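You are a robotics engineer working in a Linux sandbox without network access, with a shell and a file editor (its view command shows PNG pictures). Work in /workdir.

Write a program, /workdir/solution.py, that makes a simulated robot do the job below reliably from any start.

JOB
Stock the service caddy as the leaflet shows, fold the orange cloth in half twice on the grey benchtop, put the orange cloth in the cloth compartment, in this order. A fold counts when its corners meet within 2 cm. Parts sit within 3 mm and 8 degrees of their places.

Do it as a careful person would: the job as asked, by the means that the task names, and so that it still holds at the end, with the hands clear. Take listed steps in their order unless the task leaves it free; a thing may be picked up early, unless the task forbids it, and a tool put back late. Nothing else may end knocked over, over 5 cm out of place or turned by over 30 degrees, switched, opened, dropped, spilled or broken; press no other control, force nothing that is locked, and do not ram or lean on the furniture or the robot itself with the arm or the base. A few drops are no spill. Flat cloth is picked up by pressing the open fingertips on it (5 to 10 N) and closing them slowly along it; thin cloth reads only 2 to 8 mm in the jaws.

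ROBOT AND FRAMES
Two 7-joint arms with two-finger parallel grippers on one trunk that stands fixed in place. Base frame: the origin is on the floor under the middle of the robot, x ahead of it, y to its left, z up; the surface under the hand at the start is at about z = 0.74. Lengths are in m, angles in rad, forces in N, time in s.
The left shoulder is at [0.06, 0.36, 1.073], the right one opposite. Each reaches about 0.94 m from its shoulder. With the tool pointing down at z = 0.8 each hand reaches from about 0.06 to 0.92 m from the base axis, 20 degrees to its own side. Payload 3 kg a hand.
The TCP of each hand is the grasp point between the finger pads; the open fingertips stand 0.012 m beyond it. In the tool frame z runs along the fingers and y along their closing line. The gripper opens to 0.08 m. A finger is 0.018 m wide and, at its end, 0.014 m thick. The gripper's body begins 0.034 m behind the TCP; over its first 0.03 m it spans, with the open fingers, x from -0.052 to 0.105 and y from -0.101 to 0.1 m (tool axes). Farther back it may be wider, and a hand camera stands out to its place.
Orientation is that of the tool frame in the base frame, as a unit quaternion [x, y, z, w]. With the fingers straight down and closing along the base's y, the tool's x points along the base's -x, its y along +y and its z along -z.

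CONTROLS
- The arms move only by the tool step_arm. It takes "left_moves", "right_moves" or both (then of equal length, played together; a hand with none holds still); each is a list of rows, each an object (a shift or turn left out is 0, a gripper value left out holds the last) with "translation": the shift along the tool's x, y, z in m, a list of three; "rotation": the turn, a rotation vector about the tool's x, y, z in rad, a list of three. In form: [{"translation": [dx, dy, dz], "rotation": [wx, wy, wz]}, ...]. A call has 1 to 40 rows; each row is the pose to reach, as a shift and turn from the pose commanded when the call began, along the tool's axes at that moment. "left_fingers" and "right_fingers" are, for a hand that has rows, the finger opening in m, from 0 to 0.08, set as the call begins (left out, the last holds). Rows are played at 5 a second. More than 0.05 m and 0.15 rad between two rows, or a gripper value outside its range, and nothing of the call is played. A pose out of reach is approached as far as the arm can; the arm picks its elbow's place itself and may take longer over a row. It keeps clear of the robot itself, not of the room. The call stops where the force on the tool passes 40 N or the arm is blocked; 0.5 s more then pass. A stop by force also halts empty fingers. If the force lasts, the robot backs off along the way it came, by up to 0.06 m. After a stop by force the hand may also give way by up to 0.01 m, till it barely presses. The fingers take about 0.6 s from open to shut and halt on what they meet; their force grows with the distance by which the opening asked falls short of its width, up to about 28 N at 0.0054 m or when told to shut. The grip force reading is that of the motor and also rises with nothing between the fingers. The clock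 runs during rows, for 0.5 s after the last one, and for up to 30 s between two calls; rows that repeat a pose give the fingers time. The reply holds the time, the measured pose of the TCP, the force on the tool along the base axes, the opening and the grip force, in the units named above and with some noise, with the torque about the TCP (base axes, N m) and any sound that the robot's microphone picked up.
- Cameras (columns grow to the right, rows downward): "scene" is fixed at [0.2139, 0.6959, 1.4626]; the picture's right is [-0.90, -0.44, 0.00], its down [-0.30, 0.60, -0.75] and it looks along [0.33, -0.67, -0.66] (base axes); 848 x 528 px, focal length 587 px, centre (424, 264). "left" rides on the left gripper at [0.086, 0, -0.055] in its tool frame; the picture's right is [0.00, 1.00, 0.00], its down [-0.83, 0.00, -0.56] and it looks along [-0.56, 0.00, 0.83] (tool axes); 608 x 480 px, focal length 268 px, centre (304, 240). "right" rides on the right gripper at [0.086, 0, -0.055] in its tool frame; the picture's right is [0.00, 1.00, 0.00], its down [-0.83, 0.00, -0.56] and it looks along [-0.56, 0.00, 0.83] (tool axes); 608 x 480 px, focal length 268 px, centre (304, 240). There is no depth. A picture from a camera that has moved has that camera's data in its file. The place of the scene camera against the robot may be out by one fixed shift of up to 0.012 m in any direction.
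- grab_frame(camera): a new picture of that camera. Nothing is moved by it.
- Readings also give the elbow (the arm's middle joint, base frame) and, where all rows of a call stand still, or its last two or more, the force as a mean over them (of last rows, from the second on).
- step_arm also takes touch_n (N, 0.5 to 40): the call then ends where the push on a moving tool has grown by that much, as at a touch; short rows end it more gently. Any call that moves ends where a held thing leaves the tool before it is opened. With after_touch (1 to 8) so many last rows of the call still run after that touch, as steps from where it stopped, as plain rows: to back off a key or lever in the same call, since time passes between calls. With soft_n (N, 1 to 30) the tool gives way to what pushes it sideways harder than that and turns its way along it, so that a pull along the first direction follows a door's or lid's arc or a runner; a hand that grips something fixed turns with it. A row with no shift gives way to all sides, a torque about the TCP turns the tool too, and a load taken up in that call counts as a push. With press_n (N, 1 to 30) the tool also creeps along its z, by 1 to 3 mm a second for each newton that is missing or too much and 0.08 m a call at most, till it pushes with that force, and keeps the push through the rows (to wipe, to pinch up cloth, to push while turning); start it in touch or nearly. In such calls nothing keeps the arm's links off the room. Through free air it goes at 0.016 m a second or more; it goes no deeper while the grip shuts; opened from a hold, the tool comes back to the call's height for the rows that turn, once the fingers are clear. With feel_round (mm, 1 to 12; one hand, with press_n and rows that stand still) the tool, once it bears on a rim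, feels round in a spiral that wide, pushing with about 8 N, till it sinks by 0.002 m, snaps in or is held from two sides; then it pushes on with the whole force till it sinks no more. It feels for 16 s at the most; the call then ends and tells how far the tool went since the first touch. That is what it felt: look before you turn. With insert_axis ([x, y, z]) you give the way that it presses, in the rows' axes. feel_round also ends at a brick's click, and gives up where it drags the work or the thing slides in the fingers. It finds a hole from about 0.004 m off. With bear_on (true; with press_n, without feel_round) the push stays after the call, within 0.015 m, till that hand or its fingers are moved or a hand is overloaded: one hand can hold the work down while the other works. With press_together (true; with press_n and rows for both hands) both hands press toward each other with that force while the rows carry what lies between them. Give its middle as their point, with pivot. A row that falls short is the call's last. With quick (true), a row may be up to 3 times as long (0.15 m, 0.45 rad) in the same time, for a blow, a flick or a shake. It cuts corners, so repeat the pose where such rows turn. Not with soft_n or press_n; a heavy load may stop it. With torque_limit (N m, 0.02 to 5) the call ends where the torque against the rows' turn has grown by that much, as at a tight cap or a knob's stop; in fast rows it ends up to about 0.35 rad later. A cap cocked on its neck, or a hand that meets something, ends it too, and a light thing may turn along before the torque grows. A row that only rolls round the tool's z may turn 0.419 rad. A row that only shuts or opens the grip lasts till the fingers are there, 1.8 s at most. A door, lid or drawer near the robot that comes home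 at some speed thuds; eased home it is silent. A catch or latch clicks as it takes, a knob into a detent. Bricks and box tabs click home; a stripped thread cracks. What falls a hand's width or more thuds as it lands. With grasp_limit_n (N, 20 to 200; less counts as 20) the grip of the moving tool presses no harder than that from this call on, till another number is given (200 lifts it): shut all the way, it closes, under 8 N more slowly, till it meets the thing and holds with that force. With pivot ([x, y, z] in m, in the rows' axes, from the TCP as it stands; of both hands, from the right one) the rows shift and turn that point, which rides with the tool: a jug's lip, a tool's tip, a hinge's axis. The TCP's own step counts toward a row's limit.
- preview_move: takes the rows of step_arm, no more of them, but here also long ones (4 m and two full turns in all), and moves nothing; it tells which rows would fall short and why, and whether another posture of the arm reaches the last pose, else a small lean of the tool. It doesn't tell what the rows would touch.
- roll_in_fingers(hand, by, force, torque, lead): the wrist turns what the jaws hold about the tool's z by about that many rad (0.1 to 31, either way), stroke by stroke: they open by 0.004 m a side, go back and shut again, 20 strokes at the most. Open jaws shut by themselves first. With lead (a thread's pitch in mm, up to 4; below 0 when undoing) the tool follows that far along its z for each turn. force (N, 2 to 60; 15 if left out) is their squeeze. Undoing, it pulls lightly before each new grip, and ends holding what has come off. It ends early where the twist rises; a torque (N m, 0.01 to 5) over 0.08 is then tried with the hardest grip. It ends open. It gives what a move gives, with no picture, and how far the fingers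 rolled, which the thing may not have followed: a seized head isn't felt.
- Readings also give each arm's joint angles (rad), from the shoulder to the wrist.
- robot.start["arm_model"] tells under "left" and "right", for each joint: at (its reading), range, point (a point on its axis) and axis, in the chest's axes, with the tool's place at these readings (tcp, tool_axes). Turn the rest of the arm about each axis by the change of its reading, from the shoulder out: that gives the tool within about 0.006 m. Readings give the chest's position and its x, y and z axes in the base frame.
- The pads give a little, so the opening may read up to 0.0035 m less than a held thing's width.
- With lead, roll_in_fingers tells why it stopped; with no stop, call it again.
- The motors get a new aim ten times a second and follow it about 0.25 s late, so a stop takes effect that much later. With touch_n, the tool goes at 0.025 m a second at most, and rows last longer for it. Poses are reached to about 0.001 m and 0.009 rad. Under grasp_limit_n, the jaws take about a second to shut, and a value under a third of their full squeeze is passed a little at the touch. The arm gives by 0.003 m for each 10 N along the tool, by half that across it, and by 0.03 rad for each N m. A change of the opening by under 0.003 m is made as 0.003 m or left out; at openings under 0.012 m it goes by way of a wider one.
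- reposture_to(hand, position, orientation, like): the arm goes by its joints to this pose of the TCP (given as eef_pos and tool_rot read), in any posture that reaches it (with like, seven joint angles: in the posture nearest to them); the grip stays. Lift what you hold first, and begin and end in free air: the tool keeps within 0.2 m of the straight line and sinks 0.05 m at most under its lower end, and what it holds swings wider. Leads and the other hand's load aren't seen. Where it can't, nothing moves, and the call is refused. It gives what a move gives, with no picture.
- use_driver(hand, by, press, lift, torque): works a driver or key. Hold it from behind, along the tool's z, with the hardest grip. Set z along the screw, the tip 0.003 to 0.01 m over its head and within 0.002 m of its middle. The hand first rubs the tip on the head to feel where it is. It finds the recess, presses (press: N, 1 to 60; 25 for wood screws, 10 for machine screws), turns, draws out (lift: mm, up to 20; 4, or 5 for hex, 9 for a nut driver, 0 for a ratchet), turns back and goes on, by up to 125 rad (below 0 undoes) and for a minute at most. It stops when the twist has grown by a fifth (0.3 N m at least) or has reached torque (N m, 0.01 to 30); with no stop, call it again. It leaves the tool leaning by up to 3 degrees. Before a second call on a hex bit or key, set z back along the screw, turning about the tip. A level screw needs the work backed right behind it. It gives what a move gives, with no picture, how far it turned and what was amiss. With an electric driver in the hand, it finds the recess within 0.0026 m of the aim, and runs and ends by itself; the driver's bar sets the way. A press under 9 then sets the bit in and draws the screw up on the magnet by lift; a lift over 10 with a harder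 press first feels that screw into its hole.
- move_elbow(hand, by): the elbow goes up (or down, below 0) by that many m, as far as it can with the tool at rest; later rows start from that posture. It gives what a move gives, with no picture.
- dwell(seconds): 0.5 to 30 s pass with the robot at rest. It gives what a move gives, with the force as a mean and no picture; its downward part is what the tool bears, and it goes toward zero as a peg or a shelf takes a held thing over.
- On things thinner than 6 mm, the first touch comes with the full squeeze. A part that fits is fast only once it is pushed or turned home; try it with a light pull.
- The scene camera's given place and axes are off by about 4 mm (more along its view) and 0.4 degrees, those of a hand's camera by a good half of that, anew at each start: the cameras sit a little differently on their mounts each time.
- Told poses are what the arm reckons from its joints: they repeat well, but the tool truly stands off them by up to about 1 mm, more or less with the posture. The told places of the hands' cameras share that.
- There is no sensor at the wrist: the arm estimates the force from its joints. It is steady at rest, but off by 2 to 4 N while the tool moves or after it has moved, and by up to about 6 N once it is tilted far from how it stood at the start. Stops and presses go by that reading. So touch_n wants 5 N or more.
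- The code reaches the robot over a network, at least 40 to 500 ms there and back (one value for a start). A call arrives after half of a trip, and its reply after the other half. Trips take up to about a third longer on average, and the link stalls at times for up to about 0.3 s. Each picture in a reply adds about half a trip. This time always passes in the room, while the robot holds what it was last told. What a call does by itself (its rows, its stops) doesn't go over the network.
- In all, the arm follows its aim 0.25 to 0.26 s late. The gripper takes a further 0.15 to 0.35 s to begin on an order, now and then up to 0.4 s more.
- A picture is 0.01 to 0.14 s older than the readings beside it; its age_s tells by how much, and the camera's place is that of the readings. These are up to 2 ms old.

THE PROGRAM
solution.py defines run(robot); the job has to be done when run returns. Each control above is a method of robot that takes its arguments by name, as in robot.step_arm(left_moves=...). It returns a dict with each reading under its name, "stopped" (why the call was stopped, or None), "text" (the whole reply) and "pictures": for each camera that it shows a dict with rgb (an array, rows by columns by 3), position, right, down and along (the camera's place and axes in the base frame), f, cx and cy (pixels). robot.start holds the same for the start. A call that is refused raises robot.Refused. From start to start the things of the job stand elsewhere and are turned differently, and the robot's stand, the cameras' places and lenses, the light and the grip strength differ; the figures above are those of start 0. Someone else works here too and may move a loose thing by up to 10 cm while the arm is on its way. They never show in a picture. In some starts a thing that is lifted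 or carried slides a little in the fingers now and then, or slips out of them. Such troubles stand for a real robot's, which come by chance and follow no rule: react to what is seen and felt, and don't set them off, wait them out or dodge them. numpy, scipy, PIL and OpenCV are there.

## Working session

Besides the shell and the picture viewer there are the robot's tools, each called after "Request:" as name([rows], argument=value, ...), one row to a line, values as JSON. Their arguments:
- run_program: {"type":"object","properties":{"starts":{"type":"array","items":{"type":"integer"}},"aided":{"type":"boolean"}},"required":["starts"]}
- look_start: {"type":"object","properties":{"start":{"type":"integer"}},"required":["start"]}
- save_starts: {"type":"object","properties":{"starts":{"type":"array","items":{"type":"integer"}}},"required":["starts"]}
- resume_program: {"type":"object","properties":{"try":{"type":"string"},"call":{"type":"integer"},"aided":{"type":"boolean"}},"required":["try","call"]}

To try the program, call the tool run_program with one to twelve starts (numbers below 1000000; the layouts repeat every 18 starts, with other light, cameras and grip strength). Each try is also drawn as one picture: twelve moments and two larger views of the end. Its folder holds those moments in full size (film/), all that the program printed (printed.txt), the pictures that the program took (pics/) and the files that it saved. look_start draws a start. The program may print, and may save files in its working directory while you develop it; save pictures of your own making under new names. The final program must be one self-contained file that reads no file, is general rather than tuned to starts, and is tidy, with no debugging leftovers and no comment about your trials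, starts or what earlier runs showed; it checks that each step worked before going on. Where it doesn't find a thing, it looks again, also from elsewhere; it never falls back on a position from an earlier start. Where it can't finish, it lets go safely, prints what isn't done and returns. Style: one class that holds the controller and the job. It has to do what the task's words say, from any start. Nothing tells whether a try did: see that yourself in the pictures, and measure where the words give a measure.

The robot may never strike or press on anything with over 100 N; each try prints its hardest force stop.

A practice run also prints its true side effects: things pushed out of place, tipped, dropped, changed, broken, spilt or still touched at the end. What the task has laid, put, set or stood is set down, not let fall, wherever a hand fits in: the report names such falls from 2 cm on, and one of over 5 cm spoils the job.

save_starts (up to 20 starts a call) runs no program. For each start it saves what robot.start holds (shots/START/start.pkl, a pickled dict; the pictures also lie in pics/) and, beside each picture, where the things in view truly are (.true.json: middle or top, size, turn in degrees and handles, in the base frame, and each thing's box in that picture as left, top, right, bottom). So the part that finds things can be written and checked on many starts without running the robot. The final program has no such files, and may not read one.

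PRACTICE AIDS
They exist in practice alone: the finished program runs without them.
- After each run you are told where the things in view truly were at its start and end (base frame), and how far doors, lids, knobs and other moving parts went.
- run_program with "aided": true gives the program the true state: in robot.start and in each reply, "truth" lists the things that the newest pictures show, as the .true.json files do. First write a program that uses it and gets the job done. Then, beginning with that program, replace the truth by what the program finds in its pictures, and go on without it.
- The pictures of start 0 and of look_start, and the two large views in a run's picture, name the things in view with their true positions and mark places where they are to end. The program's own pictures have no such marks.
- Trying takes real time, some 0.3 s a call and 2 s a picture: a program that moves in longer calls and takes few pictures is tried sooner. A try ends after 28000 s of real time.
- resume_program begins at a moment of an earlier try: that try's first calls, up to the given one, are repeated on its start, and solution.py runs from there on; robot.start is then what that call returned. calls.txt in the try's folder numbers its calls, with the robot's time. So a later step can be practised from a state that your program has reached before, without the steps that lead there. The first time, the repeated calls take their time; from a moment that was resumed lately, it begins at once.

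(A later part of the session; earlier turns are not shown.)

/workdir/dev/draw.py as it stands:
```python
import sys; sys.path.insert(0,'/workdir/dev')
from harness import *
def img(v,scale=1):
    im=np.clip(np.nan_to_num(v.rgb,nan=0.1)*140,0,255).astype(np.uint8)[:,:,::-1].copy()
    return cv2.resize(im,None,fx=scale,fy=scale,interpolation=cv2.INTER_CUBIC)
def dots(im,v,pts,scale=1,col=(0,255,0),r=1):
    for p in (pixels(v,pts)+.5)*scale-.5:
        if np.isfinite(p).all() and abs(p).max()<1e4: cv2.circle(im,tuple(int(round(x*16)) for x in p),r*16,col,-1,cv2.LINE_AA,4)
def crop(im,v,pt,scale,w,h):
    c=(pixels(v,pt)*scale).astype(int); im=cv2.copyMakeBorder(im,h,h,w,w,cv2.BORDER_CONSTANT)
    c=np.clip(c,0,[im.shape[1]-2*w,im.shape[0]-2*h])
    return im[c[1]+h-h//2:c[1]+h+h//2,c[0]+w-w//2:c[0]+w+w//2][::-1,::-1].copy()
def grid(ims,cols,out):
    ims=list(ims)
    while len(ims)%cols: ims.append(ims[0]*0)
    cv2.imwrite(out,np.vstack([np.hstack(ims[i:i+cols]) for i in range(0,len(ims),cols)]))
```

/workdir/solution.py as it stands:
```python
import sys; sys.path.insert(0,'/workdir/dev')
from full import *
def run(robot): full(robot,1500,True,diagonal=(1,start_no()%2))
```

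```bash
cd /workdir; cat src/e_parts.py
```

```text
    # ------------------------------------------------------------ finding the parts

    def in_sight(self, view, point):
        return leaflet_distance(self.leaflet, np.linspace(point, view.camera[:3, 3], 30)).min() > 0.004

    def colour_fit(self, thing, views, matrix, shifts=np.zeros((1, 3))):
        """The part's score over the views that have it in sight, for each shift of its place."""
        middle = carry(matrix, telling(thing, matrix).points.mean(0))
        scores = [part_scores(thing, view, matrix, shifts) for view in views if self.in_sight(view, middle)]
        scores = np.reshape(scores, (-1, len(shifts)))
        return np.nansum(scores, 0) / (np.isfinite(scores).sum(0) + 0.1)

    def doubt(self, thing, spots):
        """What counts against finding the part at each spot: far from where it was, or seen empty."""
        def distance(point):
            return np.linalg.norm((spots - point)[..., :2], axis=-1)

        far = 0.5 * np.clip(distance(self.last_seen[thing.name]) - 0.1, 0, 0.5) if thing.name in self.last_seen else 0
        return far + sum(0.15 * (distance(point) < 0.035) for name, point in self.refuted if name == thing.name)

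    def guesses(self, thing, views, spots, ways):
        """The few places among these spots and postures at which the part's colours fit best."""
        key = telling(thing, ways[0])
        coloured = [cv2.dilate(np.nan_to_num(likeness(view, key.colour)), np.ones((5, 5))) for view in views]
        found = []
        for posture in ways:
            middle = carry(posture, UP * (0.2 * key.bottom + 0.8 * key.top))
            hits = [np.nan_to_num(sample(image, pixels(view, spots + middle))) for view, image in zip(views, coloured)]
            left = spots[np.max(hits, axis=0) > 0.5]
            while len(left):
                close = np.abs(left - left[0]).max(1) < 0.05
                group, left = left[close], left[~close]
                scores = self.colour_fit(thing, views, place(group.mean(0)) @ posture, group - group.mean(0))
                scores -= self.doubt(thing, group)
                found += [(scores[i], place(group[i]) @ posture) for i in np.argsort(-scores)[:40] if scores[i] > 0.1]
        return distinct(found, 5, 0.006)

    def locate(self, thing, views, spots, expected=None):
        """The place that suits the part's colours and edges best; None if none does.

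        With an expected place the views are close ones. After a mishap the part may have fallen.
        """
        best, best_place, close = 1.0, None, expected is not None
        for fallen in (False, True)[:1 + self.mishap]:
            spread = (0.002, 0.002, 0.002 * fallen, 0, 0, 0 if thing.round and not fallen else 0.25)
            guesses = self.guesses(thing, views, spots, postures(thing, fallen, math.pi / (12 if close else 8)))
            if close and lies(expected) == fallen:
                guesses.append(expected if fallen else place(np.r_[expected[:2, 3], spots[0, 2]], heading(expected[:2, 0])))
            for guess in guesses:
                matrix, share = refine(views, guess, lambda v, m: part_outline(thing, v, m), spread,
                                       (6, 4, 2.5, 1.5) if close else (2, 1.5))
                colours = self.colour_fit(thing, views, matrix)[0]
                merit = colours + share - 0.08 * fallen - (0 if close else self.doubt(thing, matrix[:3, 3]))
                if colours > (0.1 if close and share > 0.85 else 0.25) and merit > best:
                    best, best_place = merit, matrix
                if best > 1.7:
                    return best_place
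        return best_place

    def bench_spots(self, pitch):
        half = np.r_[BENCH_SIZE, 0] / 2 + [0.004, 0.004, 0]
        spots = carry(self.bench, block(-half, half, pitch))
        return spots[np.minimum(caddy_distance(self.caddy, spots), leaflet_distance(self.leaflet, spots)) > 0.005]

    def on_support(self, spots):
        """The spots at the level of what bears a part there: the bench, the compartment's floor or the rims."""
        local = carry(np.linalg.inv(self.caddy), spots)
        inside = (np.abs(local[:, :2]) < np.array(CADDY_SIZE[:2]) / 2).all(1)
        level = np.where(local[:, 0] < COMPARTMENT_MIDDLE[0] + COMPARTMENT_SIZE / 2, CADDY_FLOOR, SOCKET_RIM)
        return np.c_[spots[:, :2], self.table + inside * level]

    def edge_distance(self, points):
        """How far inside the free edges of the benchtop the points are."""
        local = carry(np.linalg.inv(self.bench), points)
        return np.minimum(local[..., 0] + BENCH_SIZE[0] / 2, BENCH_SIZE[1] / 2 - local[..., 1])

    def cloth_distance(self, points):
        return np.linalg.norm(points[:, None, :2] - self.heap[None, :, :2], axis=2).min(1, initial=1)

    def cloth_spots(self, views, z):
        """The spots over the bench at which every view that has them shows the cloth."""
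        spots = self.bench_spots(0.006) + UP * z
        shown = np.stack([sample(likeness(view, "orange"), pixels(view, spots)) for view in views], 1)
        spots = spots[np.nan_to_num(mean_seen(shown, 0)) > 0.75]
        for matrix in self.places.values():
            spots = spots[np.linalg.norm((spots - matrix[:3, 3])[:, :2], axis=1) > 0.02]
        return spots

    def view_from(self, hand, poses):
        """A picture from the first of these poses that the hand can take up; None if there is none."""
        pose = next((p for p in poses if self.clearance(hand, [p], 0.08) > 0.015), None)
        if pose is None:
            return None
        self.park(OTHER[hand])
        return self.look(hand) if self.travel(hand, pose, 0.08) else None

    def scan(self, thorough=False):
        """Look over the bench for the parts that are not stocked yet, and for the cloth."""
        stands = [("left", -0.2, 0.0), ("left", -0.15, 0.27), ("left", 0.02, 0.36)]
        if thorough:
            stands += [("left", 0.15, 0.36), ("right", -0.03, 0.05), ("right", -0.12, -0.2), ("right", 0.1, -0.28)]
        views = []
        for hand, *spot in stands:
            poses = [viewing(carry(self.bench, np.r_[spot, 0]), 0.36, 0, pitch) for pitch in (-0.2, 0, 0.2)]
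            views += filter(None, [self.view_from(hand, poses)])
        spots = self.bench_spots(0.003)
        if thorough:
            rims = carry(self.caddy, block((0.04, -0.095, 0), (0.155, 0.095, 0), 0.003))
            spots, self.mishap = self.on_support(np.vstack([spots, rims])), True
        for thing in PARTS:
            if thing.name not in self.stocked:
                self.note(thing, self.locate(thing, views, spots))
        self.heap = self.cloth_spots(views, 0.015)

    def note(self, thing, matrix):
        self.places.pop(thing.name, None)
        if matrix is not None:
            self.places[thing.name] = matrix
            self.last_seen.setdefault(thing.name, matrix[:3, 3])

    def measure(self, thing, view):
        """Bring the part's place up to date from a close view. False if it is not near there."""
        expected = self.places[thing.name]
        middle, = self.on_support(carry(expected, UP[None] * thing.height / 2))
        for span in (0.014, 0.11):
            matrix = self.locate(thing, [view], middle + block((-span, -span, 0), (span, span, 0), 0.002), expected)
            if matrix is not None:
                break
        else:
            self.refuted.append((thing.name, middle))
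        if matrix is not None and matrix[:3, 2] @ expected[:3, 2] < -0.7 and not thing.bottle:
            matrix = end_for_end(thing, matrix)
        self.note(thing, matrix)
        return matrix is not None

    def inspect(self, thing):
        """Look at a fallen part from its sides till it is clear which end is its top."""
        lead = 0.0
        for turn, hand in itertools.product((1.57, -1.57, 0.8, -0.8, 2.4, -2.4), ("right", "left")):
            matrix = self.places[thing.name]
            poses = [viewing(carry(matrix, UP * thing.height / 2), distance, heading(matrix[:2, 2]) + turn, pitch)
                     for distance in (0.17, 0.22) for pitch in (0.1, -0.2)]
            view = self.view_from(hand, [tool_pose(hand, tool_place(pose)) for pose in poses])
            if view is None:
                continue
            if not self.measure(thing, view) or not lies(self.places[thing.name]) or thing.bottle:
                return
            matrix = self.places[thing.name]
            lead += top_sign(thing, view, matrix) - top_sign(thing, view, end_for_end(thing, matrix))
            if lead < 0:
                self.places[thing.name], lead = end_for_end(thing, matrix), -lead
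            if lead > 0.6:
                return

    # ------------------------------------------------------------ moving the parts

    def hover(self, thing, grasp):
        return backed(grasp, thing.height - thing.hold + FINGERTIP + 0.015 + 0.02 * (grasp[2] < self.table + 0.03))

    def hold_point(self, thing, matrix):
        point = carry(matrix, UP * thing.hold)
        return np.r_[point[:2], max(point[2], carry(matrix, thing.points)[:, 2].min() + 0.017, self.table + 0.017)]

    def grasps(self, thing, hand, matrix, onward, skews=((0, 0),)):
        """Ways to take a part. An onward one suits its socket, or stands it up. A skew is a yaw and a roll."""
        point = self.hold_point(thing, matrix)
        natural = 0.6 * heading(point - SHOULDER[hand])
        pitches = (0,) if onward else (0, 0.2, 0.4, 0.6, -0.2, -0.4, -0.7, -1.0)
        if lies(matrix):
            yaws, pitches = heading(-matrix[:2, 2]) + np.arange(2 - onward) * math.pi, (RIGHTING,) if onward else pitches
        elif thing.round:
            yaws = natural + np.arange(24) * math.pi / 12
        else:
            yaws = heading(matrix[:2, 1]) + np.arange(0, 4, 1 + onward) * math.pi / 2
        found = []
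        for yaw, pitch, skew in itertools.product(yaws, pitches, skews):
            width = np.ptp(carry(matrix, thing.body.points) @ tool_place(pose_at(point, yaw))[:3, 1])
            pose = tool_pose(hand, tool_place(pose_at(point, yaw + skew[0], pitch, skew[1])))
            slant = np.abs(skew).sum()
            for margin in (0.008, 0.004):
                opening = width + 2 * margin + 0.025 * slant
                gap = self.clearance(hand, [pose, self.hover(thing, pose)], opening, thing)
                tips = carry(tool_place(pose), np.vstack(fingers(opening, PAD)))
                cost = (0.25 * abs(pose[3] - natural) + 60 * max(0, 0.012 - self.cloth_distance(tips).min())
                        + 100 * (0.008 - margin) + 3 * slant + 1.5 * (not onward)
                        + 3 * sum((np.abs(pose - other) < [0.01] * 3 + [0.15] * 3).all() for other in self.barred))
                if not (onward and lies(matrix)):
                    cost += 2 * abs(pitch) + 150 * max(0, 0.014 - gap)
                if gap > (0.004 if onward else 0.001):
                    found.append(Bag(hand=hand, pose=pose, opening=opening, width=width, cost=cost, slant=slant,
                                     inserts=onward and not lies(matrix)))
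                if gap > 0.012 or gap < -0.004:
                    break
        return found

    def onward_grasps(self, thing, matrix):
        return [grasp for hand in (HANDS if lies(matrix) else ["right"]) for grasp in self.grasps(thing, hand, matrix, True)]

    def choose_grasp(self, thing):
        matrix = self.places[thing.name]
        options = self.onward_grasps(thing, matrix)
        if all(grasp.cost > 1.5 for grasp in options):
            options += [grasp for hand in HANDS for grasp in self.grasps(thing, hand, matrix, False)]
        if not options:
            skews = lattice(*[np.linspace(-0.3, 0.3, 5)] * 2)
            options = [grasp for hand in HANDS for grasp in self.grasps(thing, hand, matrix, False, skews)]
        return min(options, key=lambda grasp: grasp.cost, default=None)

    def approach(self, thing):
        """Hover over a part till a close look bears out its place. Returns the grasp, or None."""
        for _ in range(4):
            grasp, expected = self.choose_grasp(thing), self.places[thing.name]
            if grasp is None:
                return None
            self.park(OTHER[grasp.hand])
            if not (self.travel(grasp.hand, self.hover(thing, grasp.pose), grasp.opening)
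                    and self.measure(thing, self.look(grasp.hand))):
                return None
            matrix = self.places[thing.name]
            if lies(matrix) and not lies(expected):
                return None
            axis = 2 if lies(matrix) else 0
            turn = wrap(heading(matrix[:2, axis]) - heading(expected[:2, axis]), 0, math.pi)
            turn *= lies(matrix) or not thing.round
            pose = pose_at(self.hold_point(thing, matrix), grasp.pose[3] + turn, *grasp.pose[4:])
            width = np.ptp(carry(matrix, thing.body.points) @ tool_place(pose)[:3, 1])
            if (np.linalg.norm((pose - grasp.pose)[:3]) < 0.008 and abs(turn) < 0.25
                    and abs(width - grasp.width) < 0.002 + 0.06 * grasp.slant
                    and self.clearance(grasp.hand, [pose], grasp.opening, thing) > 0.001):
                grasp.pose = pose
                return grasp
        return None

    def pick(self, thing):
        """Take a part from the bench. Returns the grasp, or None if the part is not in the hand."""
        grasp = self.approach(thing)
        if grasp is None:
            return None
        hand, hover = grasp.hand, self.hover(thing, grasp.pose)
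        self.move({hand: [hover, backed(hover, -0.01)]}, step=0.01)
        self.move({hand: [grasp.pose]}, step=0.005, touch_n=10)
        if self.near(hand, grasp.pose):
            self.grip({hand: 0})
            if abs(self.opening(hand) + 0.001 - grasp.width) < 0.003 + 0.03 * grasp.slant:
                in_hand = squared(thing, np.linalg.inv(self.tool(hand)) @ self.places.pop(thing.name))
                self.held[hand] = Bag(thing=thing, matrix=in_hand, width=self.opening(hand), opening=grasp.opening)
                self.draw_in(hand)
                return grasp
            self.grip({hand: grasp.opening})
        else:
            self.barred.append(grasp.pose)
        self.move({hand: [hover]}, step=0.02)
        return None

    def draw_in(self, hand):
        """Bring a part that was taken near an edge of the bench inward, so that it is not carried over the floor."""
        held, start = self.held[hand], shifted(self.pose(hand), UP * 0.015)
        shifts = block((-0.02, -0.12, 0), (0.12, 0.02, 0), 0.02)
        gain = np.minimum(self.edge_distance(start[:3] + shifts), 0.13) - self.edge_distance(start[:3])
        merit = gain - 0.3 * np.linalg.norm(shifts, axis=1)
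        for shift in shifts[[i for i in np.argsort(-merit) if merit[i] > 0.01]]:
            poses = np.linspace(start, shifted(start, shift), 9)
            if (self.clearance(hand, poses[2:], held.width, held.thing) > 0.008
                    and self.cloth_distance(poses[1:]).min() > min(0.03, self.cloth_distance(poses[:1])[0] - 0.002)):
                self.move({hand: [start, poses[-1]]}, step=0.02)
                return

    def still_held(self, hand):
        """Whether the hand still has its part, if only by the cap."""
        held = self.held[hand]
        if held is not None and self.opening(hand) < 0.004:
            self.last_seen[held.thing.name] = self.pose(hand)[:3]
            self.held[hand], self.mishap = None, True
        elif held is not None and self.opening(hand) < held.width - 0.005:
            slide = held.thing.body.top + FINGERTIP - np.linalg.inv(held.matrix)[2, 3]
            held.matrix, held.width = held.matrix @ place(-UP * slide), self.opening(hand)
        return self.held[hand] is not None

    def measure_held(self, hand, view, askew=False):
        """Bring up to date how far the held part has slid down the fingers, or also askew."""
        held, tool = self.held[hand], self.tool(hand)
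        thing, matrix = held.thing, tool @ held.matrix
        down = -UP @ tool[:3, :3]
        slides = np.arange(-0.004, 0.024, 0.0015)[:, None] * down
        if askew:
            slides = (slides + np.arange(-0.009, 0.01, 0.0015)[:, None, None] * np.cross(down, [0, 1, 0])).reshape(-1, 3)
        best, start = -np.inf, matrix
        for lean in np.arange(-3 * askew, 3 * askew + 1) / 10:
            leaning = tool @ place((0, 0, 0), (0, lean, 0)) @ held.matrix
            scores = np.nan_to_num(part_scores(thing, view, leaning, slides @ tool[:3, :3].T))
            scores -= 4 * np.linalg.norm(slides, axis=1) + 0.3 * abs(lean)
            if scores.max() > best:
                best, start = scores.max(), place(tool[:3, :3] @ slides[scores.argmax()]) @ leaning
        spread = (0.002, 0.0005, 0.003, 0, 0.05, 0.01) if askew else (0, 0.0005, 0.003, 0, 0, 0.01)
        fits = [refine([view], guess, lambda v, m: part_outline(thing, v, m), spread, (6, 4, 2.5, 1.5), axes=tool)
                for guess in (matrix, start)]
        matrix, share = max(fits, key=lambda fit: fit[1])
        if share < 0.45 and not askew:
            return self.measure_held(hand, view, True)
        if share > 0.45:
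            held.matrix = np.linalg.inv(tool) @ matrix
        return share

    def setting(self, hand, point, yaw, upright=True):
        """The tool pose with this yaw that has the held part standing, or lying, on the point."""
        held = self.held[hand]
        pitch = -math.atan2(held.matrix[0, 2], -held.matrix[2, 2])
        pose = pose_at((0, 0, 0), yaw, pitch if upright else pitch - math.copysign(math.pi / 2, pitch))
        matrix = tool_place(pose) @ held.matrix
        return shifted(pose, point - np.r_[matrix[:2, 3], carry(matrix, held.thing.points)[:, 2].min()])

    def let_go(self, hand, opening):
        """Open the fingers round a part that rests, and draw them off it."""
        held, pose = self.held[hand], self.pose(hand)
        self.places[held.thing.name] = self.tool(hand) @ held.matrix
        self.last_seen[held.thing.name] = pose[:3]
        self.grip({hand: opening})
        self.held[hand] = None
        self.move({hand: [self.hover(held.thing, pose)]}, step=0.015)

    def free_spot(self, hand):
        """A spot, a yaw and whether upright: how to put the held part down so that it can be taken onward."""
        held = self.held[hand]
        spots = self.bench_spots(0.02)
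        gaps = np.min([self.room(spots + UP * 0.03), leaflet_distance(self.leaflet, spots) - 0.03,
                       self.cloth_distance(spots), 0.7 * self.edge_distance(spots),
                       carry(np.linalg.inv(self.caddy), spots)[:, 1] - CADDY_SIZE[1] / 2], axis=0)
        stretch = np.max([np.linalg.norm((spots - SHOULDER[h])[:, :2], axis=1) for h in (hand, "right")], axis=0)
        merit = np.minimum(gaps, 0.075) - 0.05 * stretch - np.maximum(0, stretch - 0.72)
        spots = spots[[i for i in np.argsort(-merit) if gaps[i] > 0.03]]
        fallback = None
        for upright in (True, False):
            if not -1.25 < self.setting(hand, spots[0], 0, upright)[4] < 0.85:
                continue
            for spot, turn in itertools.product(spots[:150], sorted(np.arange(-10, 11) * 0.3, key=abs)):
                pose = self.setting(hand, spot, 0.6 * heading(spot - SHOULDER[hand]) + turn, upright)
                poses = [pose, shifted(pose, UP * 0.1), self.hover(held.thing, pose)]
                if self.clearance(hand, poses, held.opening, held.thing) > (0.01 if upright else 0.003):
                    fallback = fallback or (spot, pose[3], upright)
                    if self.onward_grasps(held.thing, tool_place(pose) @ held.matrix):
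                        return spot, pose[3], upright
        return fallback

    def set_aside(self, hand):
        """Put the held part down on a free spot of the bench."""
        where = self.free_spot(hand)
        if where is None or not self.travel(hand, shifted(self.setting(hand, *where), UP * 0.03)) and self.still_held(hand):
            raise RuntimeError(f"no place can be reached for the {self.held[hand].thing.name}")
        if self.still_held(hand):
            self.measure_held(hand, self.look(hand))
            pose = self.setting(hand, *where)
            self.move({hand: [shifted(pose, UP * 0.008)]}, step=0.015)
            self.move({hand: [shifted(pose, UP * -0.001)]}, step=0.003, touch_n=6)
        if self.still_held(hand):
            self.let_go(hand, self.held[hand].opening)

    def socket(self, thing, caddy):
        return caddy @ place(np.r_[thing.socket, CADDY_FLOOR])

    def socket_yaw(self, thing):
        """The yaw of the right hand that has the most room at the part's socket."""
        held, goal = self.held["right"], self.socket(thing, self.caddy)
        if thing.round:
            yaws = np.arange(-3, 9) * math.pi / 8
        else:
            skew = heading((tool_place(pose_at((0, 0, 0))) @ held.matrix)[:2, 0])
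            yaws = wrap(heading(goal[:2, 0]) - skew, math.pi / 2, math.pi) + np.array([0, -math.pi])

        def merit(yaw):
            pose = self.setting("right", goal[:3, 3], yaw)
            gap = self.clearance("right", [pose, shifted(pose, UP * 0.025)], held.width + 0.009)
            return min(gap, 0.009) - 0.001 * abs(yaw - math.pi / 2)

        return max(yaws, key=merit)

    def find_sockets(self, view, hidden=()):
        """The caddy's place as this view shows it. A caddy that has been moved is noted anew."""
        bodies = [carry(self.places[p.name], p.points) for p in PARTS if p.name in self.stocked]
        seen, share = refine([without(view, bodies + list(hidden))], self.caddy, socket_outline,
                             (0.001, 0.001, 0.0003, 0, 0, 0.002), (5, 3, 1.5), True)
        if share < 0.55:
            found, found_share = self.find_caddy(without(view, hidden), self.caddy, 0.11, 0.3)
            seen = place(np.r_[found[:2, 3], self.table], heading(found[:2, 0])) if found_share > 0.55 else self.caddy
        if np.abs(seen - self.caddy).max() > 0.004:
            self.caddy = seen
            self.places.update({p.name: self.socket(p, seen) for p in PARTS if p.name in self.stocked})
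        return seen

    def insert(self, thing):
        """Put the part that the right hand holds into its socket. True if it was let go there."""
        hand, depth = "right", SOCKET_RIM - CADDY_FLOOR
        tries = 0
        for _ in range(6):
            yaw = self.socket_yaw(thing)
            above = shifted(self.setting(hand, self.socket(thing, self.caddy)[:3, 3], yaw), UP * (depth + 0.03))
            if self.near(hand, above, 0.03):
                self.move({hand: [above]}, step=0.015)
            else:
                self.travel(hand, above)
            if not self.still_held(hand) or tries == 2:
                break
            view = self.look(hand)
            self.measure_held(hand, view, askew=tries > 0)
            caddy = self.find_sockets(view, [carry(self.tool(hand) @ self.held[hand].matrix, thing.points)])
            home = self.setting(hand, self.socket(thing, caddy)[:3, 3], self.socket_yaw(thing))
            if not self.near(hand, shifted(home, UP * (depth + 0.03)), 0.03):
                continue
            tries += 1
            self.move({hand: [shifted(home, UP * (depth + 0.028))]}, step=0.015)
            self.move({hand: [shifted(home, UP * -0.001)]}, step=0.004, touch_n=9)
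            if not self.still_held(hand):
                break
            if self.pose(hand)[2] < home[2] + 0.008:
                self.let_go(hand, self.held[hand].width + 0.009)
                return True
            self.move({hand: [shifted(self.pose(hand), UP * 0.015)]}, step=0.01)
        if self.still_held(hand):
            self.set_aside(hand)
        return False

    def seated(self, thing, view):
        """Whether the view shows the part home in its socket; it then counts as stocked."""
        def outline(v, matrix):
            points, directions = part_outline(thing, v, matrix)
            return points[points[:, 2] > SOCKET_RIM], directions[points[:, 2] > SOCKET_RIM]

        goal = self.socket(thing, self.find_sockets(view, [carry(self.socket(thing, self.caddy), thing.points)]))
        (matrix, share), (_, on_rim) = [refine([view], place(UP * z) @ goal, outline, (0.001, 0.001, 0.001, 0, 0, 0), (4, 2, 1.5))
                                        for z in (0, SOCKET_RIM - CADDY_FLOOR)]
        coloured = thing.key.colour == "black" or part_scores(thing, view, matrix, np.zeros((1, 3)))[0] > 0.15
        if coloured and share > max(0.45, on_rim) and np.linalg.norm(matrix[:3, 3] - goal[:3, 3]) < 0.004:
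            self.places[thing.name] = self.socket(thing, self.caddy)
            self.stocked.add(thing.name)
        return thing.name in self.stocked

    def search(self, thing, setbacks):
        """Look for a part, the harder the more often it has been missed: in its socket and under the cloth too."""
        if thing.name in self.last_seen and setbacks == 1 and self.check_socket(thing):
            return
        if setbacks >= 2 and setbacks % 2 == 0:
            any(self.shift_cloth() for _ in range(3))
        self.scan(thorough=setbacks % 2 == 1)

    def check_socket(self, thing):
        """Whether a look from above shows the part in its socket."""
        goal = self.socket(thing, self.caddy)
        view = self.view_from("right", [viewing(goal[:3, 3] + UP * 0.03, distance, 1.2, 0.1) for distance in (0.17, 0.2, 0.25)])
        return view is not None and self.seated(thing, view)

    def stock(self, thing):
        setbacks = 0
        for _ in range(14):
            if thing.name not in self.places:
                self.search(thing, setbacks)
                setbacks += 1
            if thing.name in self.places and lies(self.places[thing.name]):
                self.inspect(thing)
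            if thing.name in self.places and thing.name not in self.stocked:
                grasp = self.pick(thing)
                if grasp is None:
                    self.note(thing, None)
                    self.mishap = True
                elif not grasp.inserts:
                    self.set_aside(grasp.hand)
                elif self.insert(thing):
                    self.seated(thing, self.look("right"))
            if thing.name in self.stocked:
                return
            if setbacks > 7:
                break
        raise RuntimeError(f"the {thing.name} could not be stocked")
```

```bash
cd /workdir; cat dev/harness.py dev/full.py dev/cl.py; cat runs/057_start39/solution.py
```

```text
"""dev harness: logs calls, truth comparisons, and saves views"""
import sys, time, pickle, traceback, os, functools
import numpy as np
import job as J
from job import *
np.set_printoptions(precision=4, suppress=True, linewidth=200)
class Spy:
    def __init__(s, robot, log): s.r = robot; s.start = robot.start; s.Refused = robot.Refused; s.truth = {}; s.log = log; s.n = 0; s.t = 0; s.cap = 1e9; s.take(robot.start)
    def take(s, r):
        for t in r.get('truth') or []: s.truth[t['name']] = t
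        s.t = r.get('t', s.t)
    def __getattr__(s, name):
        def f(**kw):
            if s.t > s.cap: raise TimeoutError('cap')
            r = getattr(s.r, name)(**kw); s.take(r); s.n += 1
            if name == 'reposture_to': s.log('  . reposture', r['stopped'])
            if name == 'step_arm':
                hs = [h for h in HANDS if h + '_moves' in kw]
                extra = {k: (round(v, 4) if isinstance(v, float) else v) for k, v in kw.items() if 'moves' not in k}
                s.log(f"  . {len(kw[hs[0] + '_moves'])}r", *[f"{h[0]}{r[h + '_eef_pos']} w{r[h + '_grip_width']} F{r[h + '_force']}" + (f" M{r[h + '_ft_torque']} Z{(1e3 * Rotation.from_quat(r[h + '_tool_rot']).as_matrix()[2, :2]).round()}" if 'press_n' in kw or 'touch_n' in kw else '') for h in hs], *(['oc', s.truth['orange cloth']['own_corners']] if 'press_n' in kw and 'orange cloth' in s.truth else []), extra or '', ('STOP ' + r['stopped'].split('): ')[-1].replace('the force on the tool ', '')[:44]) if r['stopped'] else '', [f'{k[:30]}:{str(v)[:90]}' for k, v in r.items() if 'sound' in k or 'heard' in k or 'short' in k or 'out of reach' in k] or '')
            return r
        return f
def short(v):
    if isinstance(v, np.ndarray):
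        if v.shape == (4, 4): return f"[{v[:3, 3]} yaw {np.degrees(heading(v[:2, 0])):.1f} tilt {np.degrees(np.arccos(np.clip(v[2, 2], -1, 1))):.1f}]"
        return str(v.round(4).tolist()) if v.size <= 16 else f'arr{v.shape}'
    if isinstance(v, Bag):
        if hasattr(v, 'name'): return v.name.split()[0]
        if hasattr(v, 'rgb'): return 'view'
        return '{' + ' '.join(f'{k}={short(x)}' for k, x in vars(v).items()) + '}'
    if isinstance(v, (tuple, list)): return '(' + ', '.join(short(x) for x in v[:8]) + ')'
    if isinstance(v, dict): return '{' + ', '.join(f'{k}:{short(x)}' for k, x in v.items()) + '}'
    if isinstance(v, (float, np.floating)): return f'{v:.4f}'
    return 'fn' if callable(v) else str(v)
QUIET = set('tracks tool pose opening rows move grip near room clearance parking park look in_sight standing bench_spots hover grasps still_held setting socket run cloth_spots colour_fit guesses locate travel let_go routes doubt note hold_point onward_grasps view_from approach free_top over upward edge_distance cloth_distance on_support pinch_options aloof passable follow outline gather'.split())
def make(robot, quiet=()):
    f = open('log.txt', 'w'); t0 = time.time()
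    def log(*a): print(f'{spy.n:4d} {spy.t:6.1f}', *[short(x) if isinstance(x, Bag) else x for x in a], file=f, flush=True)
    spy = Spy(robot, log); job = J.CaddyJob(spy); job.log = log; job.spy = spy
    def wrapm(name):
        m = getattr(job, name)
        def g(*a, **k):
            if name in ('stock', 'pick', 'insert', 'set_aside', 'scan'): log('>>', name, *[short(x) for x in a])
            c = time.process_time(); r = m(*a, **k); c = time.process_time() - c
            x = ''
            th = a[0] if a and isinstance(a[0], Bag) and hasattr(a[0], 'name') else None
            if name == 'measure_held' and job.held[a[0]]:
                h = job.held[a[0]]; M = job.tool(a[0]) @ h.matrix; T = spy.truth.get(h.thing.name)
                x = f"inhand {h.matrix[:3, 3]} lean {h.matrix[0, 2]:.3f}" + (f" ERR {1000 * (carry(M, UP * h.thing.height / 2) - T['centre']).round(4)} ttilt {T['tilt']}" if T else '')
            if name in ('measure', 'inspect') and th.name in job.places:
                m_ = job.places[th.name]; T = spy.truth.get(th.name); x = short(m_) + (f" axis {m_[:3, 2].round(2)}" if lies(m_) else '')
                if T: x += f" ERR {1000 * (carry(m_, UP * th.height / 2) - T['centre']).round(4)} " + (f"ttilt {T['tilt']}" if lies(m_) or T['tilt'] > 3 else '' if th.round else f"{wrap(np.degrees(heading(m_[:2, 0])) + 90 - T['yaw'], 0, 180):.1f}")
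            if name == 'seated' and th.name in spy.truth:
                T = spy.truth[th.name]; x = f"TRUE off {1000 * (T['centre'] - carry(job.socket(th, job.caddy), UP * th.height / 2)).round(4)} yaw {T['yaw']} tilt {T['tilt']}"
            if name == 'calibrate': x = f"{1000 * job.mount[a[0]][:3, 3]} {1000 * Rotation.from_matrix(job.mount[a[0]][:3, :3]).as_rotvec()} caddy {short(job.caddy)}"
            if name == 'scan': x = {n.split()[0]: (('L' if lies(m_) else '') + str(round(1000 * np.linalg.norm(carry(m_, UP * .027)[:2] - spy.truth[n]['centre'][:2]))) if n in spy.truth else ('L' if lies(m_) else '') + str(m_[:2, 3].round(3))) for n, m_ in job.places.items() if n not in job.stocked}
            if name in ('pinch','hang','trail','release','fold_back','stow','fold_again','smooth_corners') and 'orange cloth' in spy.truth: x = 'OC ' + str(spy.truth['orange cloth']['own_corners'])
            log(name, *[short(v) for v in a if not (isinstance(v, Bag) and hasattr(v, 'rgb'))], '->', short(r), x, f'cpu {c:.1f}' if c > 1 else '')
            return r
        setattr(job, name, g)
    for name, v in vars(J.CaddyJob).items():
        if callable(v) and not name.startswith('_') and name not in QUIET and name not in quiet: wrapm(name)
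    for fn in ('refine',):
        orig = getattr(J, fn)
        def g(*a, orig=orig, **k):
            r = orig(*a, **k); os.environ.get('V') and log('    refine', short(r)); return r
        setattr(J, fn, g)
    look = job.look
    def lk(hand):
        v = look(hand)
        os.makedirs('views', exist_ok=True)
        st = {k: x for k, x in vars(job).items() if not callable(x) and k not in ("robot", "spy", "views", "cloth_views")}
        st['reading'] = {k: x for k, x in job.reading.items() if k not in ('pictures', 'text')}
        pickle.dump((Bag(**{**vars(v), 'rgb': v.rgb.astype(np.float16)}), st, dict(spy.truth)), open(f'views/{spy.n:04d}.pkl', 'wb'))
        return v
    job.look = lk
    return job
def guard(job, fn):
    t = time.time()
    try: fn(); print('OK', round(time.time() - t))
    except Exception as e:
        job.log(traceback.format_exc()); print('EXC', repr(e)[:200])
def load(path):
    v, st, truth = pickle.load(open(path, 'rb')); v.rgb = v.rgb.astype(np.float32); v.maps = {}
    job = J.CaddyJob(Bag(start=None)); vars(job).update(st)
    for h in job.held.values():
        if h is not None: h.thing = next(p for p in PARTS if p.name == h.thing.name)
    return v, job, truth
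from cl import *
QC=('folded_once','folded_twice','find_sockets','lead','pinch_poses','take_cloth','tip_plans','opening_plans','overview','unwind','holds_cloth','abreast','crosswise','hanging_spot','see_compartment')
def OC(job): return np.array(job.spy.truth['orange cloth']['own_corners'])
def rel(job):
    o=OC(job); o=o[np.argsort(o[:,2])]; return str(((o-o[0])[1:]*1000).round().astype(int).tolist()).replace(' ','')+' d%.0f/%.0f'%(1e3*cdist(o[:,:2],o[:,:2]).max(),1e3*cdist(o,o).max())
def pairs(job):
    o=OC(job); best=min((((0,1),(2,3)),((0,3),(1,2))),key=lambda ps:sum(math.dist(o[a],o[b]) for a,b in ps))
    ps=sorted(best,key=lambda p:-o[p[0],1]); out=[]
    for p in ps:
        a,b=sorted(p,key=lambda i:o[i,2]); out.append(((o[b]-o[a])*1000).round().astype(int).tolist())
    return str(out).replace(' ','')
def closeup(job,hand,c,yaws,tag):
    for yaw in yaws:
        p=next((p for p in [at_ease(hand,viewing(np.r_[c[:2],.742],d,yaw,pt)) for d,pt in ((.15,-.1),(.15,.15),(.18,.2),(.22,.2))] if job.clearance(hand,[p],.08,'cloth')>.015),None)
        if p is None or not job.follow([{hand:shifted(p,UP*.04)},{hand:p}],grips={hand:.08}): continue
        v=job.look(hand); u,w=pixels(v,np.r_[c[:2],.742]).astype(int); job.log('CLOSE',tag,hand,yaw)
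        im=np.clip(np.nan_to_num(v.rgb)*170,0,255).astype(np.uint8)[:,:,::-1].copy()
        for q in OC(job): cv2.circle(im,tuple(pixels(v,q).round().astype(int).tolist()),0,(255,0,0),-1)
        im=np.pad(im,((100,100),(100,100),(0,0)))[w+40:w+160,u+20:u+180]
        cv2.imwrite(f'cloth/{tag}{job.spy.n:04d}.jpg',cv2.resize(im[::-1,::-1],None,fx=3,fy=3,interpolation=cv2.INTER_CUBIC))
def fig(o): return 'none' if o is None else 'e%s l%s c%s'%tuple(','.join('%.0f'%(1e3*x) for x in v) for v in (o.excess,o.lack,o.crookedness))
def instrument(job):
    job.fig=fig
    def pic(hand,tag='s'):
        v=job.robot.grab_frame(camera=hand)['pictures'][hand]['rgb']; cv2.imwrite(f'cloth/{tag}{job.spy.n:04d}.jpg',v[::-1,::-1,::-1])
        T=job.spy.truth.get('orange cloth'); T and job.log('pic',job.pose(hand),T['corners'],T['own_corners'])
    job.spy.pic=pic; last={'m':None}; see=job.see_cloth
    def wrap_(name):
        m=getattr(job,name)
        def g(*a,**k):
            r=m(*a,**k); last['m']=(name,r)
            if name=='stowed' and 'orange cloth' in job.spy.truth:
                T=job.spy.truth['orange cloth']; c=carry(np.linalg.inv(job.caddy),np.array(T['corners']))[:,:2]-COMPARTMENT_MIDDLE
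                ring=job.outline(job.cloth_views,.012); job.log('#STOWED',r,rel(job),fig(None if ring is None else oblong_of(ring,HALF)),'out %.0f'%(1e3*(np.abs(c).max()-.095))); job.log('corners',c.round(3).tolist())
                mid=carry(job.caddy,np.r_[COMPARTMENT_MIDDLE,0])
                for yaw,pt in ((math.pi/2,.45),(.5,.35)):
                    v=job.view_from('right',[at_ease('right',viewing(mid,d,yaw,pt)) for d in (.24,.28,.33)]); job.log('OBLIQUE',yaw,v is not None)
            return r
        setattr(job,name,g)
    for n in ('open_cloth','fold_again','stow','stowed'): wrap_(n)
    def see2(*a,**k):
        ring=see(*a,**k)
        if last['m'] and last['m'][1] and job.T and ring is not None:
            n=last['m'][0]
            if n=='open_cloth' and last['m'][1]=='first fold': job.log('#F1',pairs(job),fig(oblong_of(ring,CLOTH_SIDE))); os.rename(f'cloth/{job.spy.n:04d}.png',f'cloth/a{job.spy.n:04d}.png')
            if n=='fold_again': job.log('#F2',rel(job),fig(oblong_of(ring,HALF))); os.rename(f'cloth/{job.spy.n:04d}.png',f'cloth/b{job.spy.n:04d}.png')
        last['m']=None
        return ring
    job.see_cloth=see2
def start_no(): return int(re.findall(r'start(\d+)',os.getcwd())[0])
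def full(robot,cap,repeat=False,**tune):
    vars(TUNE).update(tune)
    job=make(robot,quiet=QC); watch(job); instrument(job); job.spy.cap=cap
    def go():
        job.survey(); job.scan()
        for t in PARTS: job.stock(t)
        job.log('STOCKED',tune)
        job.pack_cloth()
        while repeat: job.pack_cloth()
    guard(job,go)
def again(robot,run,cap=1e9,**tune):
    vars(TUNE).update(tune)
    job=restore(robot,run,QC); instrument(job); job.spy.cap=job.spy.t+cap; job.log('STOCKED'); guard(job,job.pack_cloth)
"""cloth dev helpers"""
import sys,glob,os,re; sys.path.insert(0,'/workdir/dev')
from draw import *
def restore(robot, run, quiet=()):
    s=re.findall(r'start(\d+)',os.getcwd())[0]
    job=make(robot,quiet=tuple(quiet)+('free_top','over','reaching','edge_distance','cloth_distance'))
    _,old,_=load(sorted(glob.glob(f'/workdir/runs/{run}_start{s}/views/*.pkl'))[-1])
    for k in 'mount grey table bench caddy leaflet places stocked'.split(): setattr(job,k,getattr(old,k))
    watch(job); return job
def ortho(job,views,T=None,ring=None,label=''):
    low,high=job.free_top(); pit=.0016
    xs=np.arange(low[0]+.44,low[0]-.06,-pit); ys=np.arange(high[1]+.05,low[1]-.05,-pit)[:420]
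    sp=lattice(xs,ys,[job.table+.002]).reshape(len(xs),len(ys),3)
    a=np.array([sample(v.rgb,pixels(v,sp)) for v in views])
    k=0 if T is None or T['centre'][1]>(low[1]+high[1])/2 or len(a)==1 else 1
    im=np.where(np.isnan(a[k]),a[(k+1)%len(a)],a[k]); im=np.clip(np.nan_to_num(im)*150,0,255).astype(np.uint8)[:,:,::-1].copy()
    px=lambda p:(int(round((ys[0]-p[1])/pit)),int(round((xs[0]-p[0])/pit)))
    if ring is not None:
        for p in ring[::3]: cv2.circle(im,px(p),0,(255,0,0),-1)
    if T:
        for i,p in enumerate(T['own_corners']): cv2.circle(im,px(p),3,[(0,255,0),(255,255,0),(255,0,255),(255,255,255)][i],-1 if p[2]<.7425 else 1)
        label+=' open %.2f'%T['lies_open']
    cv2.putText(im,label,(3,12),0,.4,(0,255,255),1)
    return cv2.resize(im,(400,300),interpolation=cv2.INTER_AREA)
def watch(job):
    see=job.see_cloth; os.makedirs('cloth',exist_ok=True)
    def g(*a,**k):
        ring=see(*a,**k); T=job.spy.truth.get('orange cloth'); job.T=T
        cv2.imwrite(f'cloth/{job.spy.n:04d}.png',ortho(job,job.cloth_views,T,ring,os.path.basename(os.getcwd())+f' {job.spy.n}'))
        pickle.dump((ring,T),open(f'cloth/{job.spy.n:04d}.pkl','wb'))
        if T: job.log('TRUE',T['own_corners'],T['lies_open'],T['top_z'])
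        return ring
    job.see_cloth=g
if __name__=='__main__':
    rows=[[cv2.imread(p) for p in sorted(glob.glob(r+'/cloth/*.png'))] for g in sys.argv[3:] for r in sorted(glob.glob('/workdir/runs/'+g))]
    n=int(sys.argv[1]); sc=float(sys.argv[2]); out=[]
    for r in rows:
        out+=r+[np.zeros((300,400,3),np.uint8)]*(-len(r)%n)
    grid([cv2.resize(i,None,fx=sc,fy=sc,interpolation=cv2.INTER_AREA) for i in out],n,'/tmp/a.png')
import sys; sys.path.insert(0,'/workdir/dev')
from full import *
def run(robot):
    job=restore(robot,'056',QC); instrument(job)
    def go():
        job.see_compartment(); o=OC(job); c=o[np.argsort(o[:,2])][:3].mean(0); print(rel(job))
        mid=carry(job.caddy,np.r_[COMPARTMENT_MIDDLE,0]); inward=np.r_[np.sign(mid-c)[:2],0]
        for ins,force,rows in ((.022,5,3),(.008,5,3),(.016,12,10)):
            p=pose_at(job.over(c+inward*ins,.012),0.8)
            job.travel('right',shifted(p,UP*.04+inward*.015),0.0)
            job.move({'right':[shifted(p,UP*.008+inward*.01),p]},.01)
            job.move({'right':[shifted(p,UP*-.008)]},.004,touch_n=6)
            job.grip({'right':0},rows,press_n=force)
            job.move({'right':[shifted(p,UP*.05)]},.01)
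            closeup(job,'right',c,(0,),'e'); print(rel(job))
        job.reading=job.robot.dwell(seconds=20); job.look('right'); print(rel(job))
    guard(job,go)
```

```bash
cd /workdir; cat dev/cs.py dev/pick.py dev/v1.py
```

```text
"""cs.py glob: one line per run of the cloth rounds"""
import sys,glob,re
for run in sorted(sum([glob.glob('/workdir/runs/'+g) for g in sys.argv[1:]],[])):
    ev=[];on=False
    for l in open(run+'/log.txt'):
        w=l.split()
        if w[2:3]==['STOCKED']: on=True; ev.append('t'+w[1][:-2])
        if 'Error' in l and 'cap' not in l and 'raise' not in l: ev.append(l.strip()[:80])
        if not on or len(w)<3: continue
        if w[2]=='TRUE': ev.append(f'|{w[0]}:{w[-2][1:] if w[-2][0]=="0" else w[-2]}')
        elif w[2]=='PLAN':
            k=re.search(r'kind=(\w+)',l).group(1)
            ev.append(k[0].upper()+('v' if 'neat=False' in l else ''))
        elif w[2]=='keep_hold' and w[4]!='None': ev.append('KEEP')
        elif "press_n" in l and "fingers': 0.0}" in l:
            x=1e4*float(re.search(r' w(\S+)',l).group(1))
            if x<10 or x>45 or 'STOP' in l: ev.append('w%.0f'%x+('!' if 'STOP' in l else ''))
        elif 'held thing left' in l: ev.append('SLIP')
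        elif 'out of reach' in l: ev.append('SHORT')
        elif 'STOP' in l and 'changed by' not in l: ev.append('STOP')
        elif w[2] in('pinch','hang','trail','stow','fold_again','fold_once','lay_out','hand_over') and '-> False' in l: ev.append('no'+w[2])
        elif w[2]=='trailing':
            ev.append('tr:'+('None' if w[3]=='None' else ','.join('%.0f'%(1e3*float(x)) if q=='True' else 'x' for q,x in re.findall(r'square=(\w+).*?lack=([\d.]+)',l))+'/%.0f'%(1e3*float(re.search(r'width=([\d.]+)',l).group(1)))))
        elif w[2]=='#bench': pass
        elif w[2].startswith('#'): ev.append(' '.join(w[2:]).replace('True','+').replace('False','-'))
        if w[0].isdigit(): last=w[1]
    print(run.split('_')[-1][5:]+':',' '.join(ev),'T'+last[:-2] if on else '')
"""pick.py cols width run:first-last ... : sheet of cloth pictures"""
import sys; sys.path.insert(0,'/workdir/dev')
from draw import *
import glob
ims=[]; W=int(sys.argv[2])
for a in sys.argv[3:]:
    r,*o=a.split(':'); lo,hi=map(int,o[0].split('-')) if o and o[0] else (0,9999); tags=o[1] if len(o)>1 else None
    for d in sorted(glob.glob('/workdir/runs/'+r)):
        for p in sorted(glob.glob(d+'/cloth/*.png')+glob.glob(d+'/cloth/*.jpg'),key=lambda p:p[-8:-4]):
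            t=p.split('/')[-1][0]; t='0' if t.isdigit() else t
            if lo<=int(p[-8:-4])<=hi and (t in tags if tags else p.endswith('png')):
                i=cv2.resize(cv2.imread(p),(W,W*3//4),interpolation=cv2.INTER_AREA)
                if p.endswith('jpg'): cv2.putText(i,d[-7:].split('t')[-1]+' '+p[-9:-4],(3,12),0,.4,(0,255,255),1)
                ims.append(i)
grid(ims,int(sys.argv[1]),'/tmp/a.png')
from full import *
def states(tag,globs=('056_*',)):
    return [(p.split('/')[3],int(p[-8:-4])) for g in globs for p in sorted(glob.glob(f'/workdir/runs/{g}/cloth/{tag}*.png'))]
def get(run,n):
    ring,T=pickle.load(open(f'/workdir/runs/{run}/cloth/{n:04d}.pkl','rb'))
    vs=[load(f'/workdir/runs/{run}/views/{k:04d}.pkl') for k in (n-1,n)]
    return ring,T,[v[0] for v in vs],vs[1][1]
def flat(job,view,ring,pit=.001,z=.003,m=.012):
    lo,hi=ring.min(0)-m,ring.max(0)+m; xs,ys=np.arange(hi[0],lo[0],-pit),np.arange(hi[1],lo[1],-pit)
    sp=lattice(xs,ys,[job.table+z]).reshape(len(xs),len(ys),3); return sample(view.rgb,pixels(view,sp)),lambda p:(int((hi[1]-p[1])/pit),int((hi[0]-p[0])/pit))
if __name__=='__main__':
    ims=[]
    for run,n in states('a'):
        ring,T,vs,job=get(run,n)
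        if oblong_of(ring,CLOTH_SIDE) is None or run[-2:] in ('32','35'): continue
        row=[]
        for v in vs:
            im,px=flat(job,v,ring); g=np.log(np.nan_to_num(im[...,:2].sum(2),nan=1)+.05); g=g-np.median(g); g=cv2.cvtColor(np.clip(128+700*g,0,255).astype(np.uint8),cv2.COLOR_GRAY2BGR)
            for p in T['own_corners']: cv2.circle(g,px(p),2,(0,0,255),-1)
            cv2.putText(g,f'{run[-2:]} {n}',(20,25),0,.4,(0,255,255),1); row.append(cv2.resize(g,(320,180)))
        ims.append(np.hstack(row))
    grid(ims,3,'/tmp/a.png')
```

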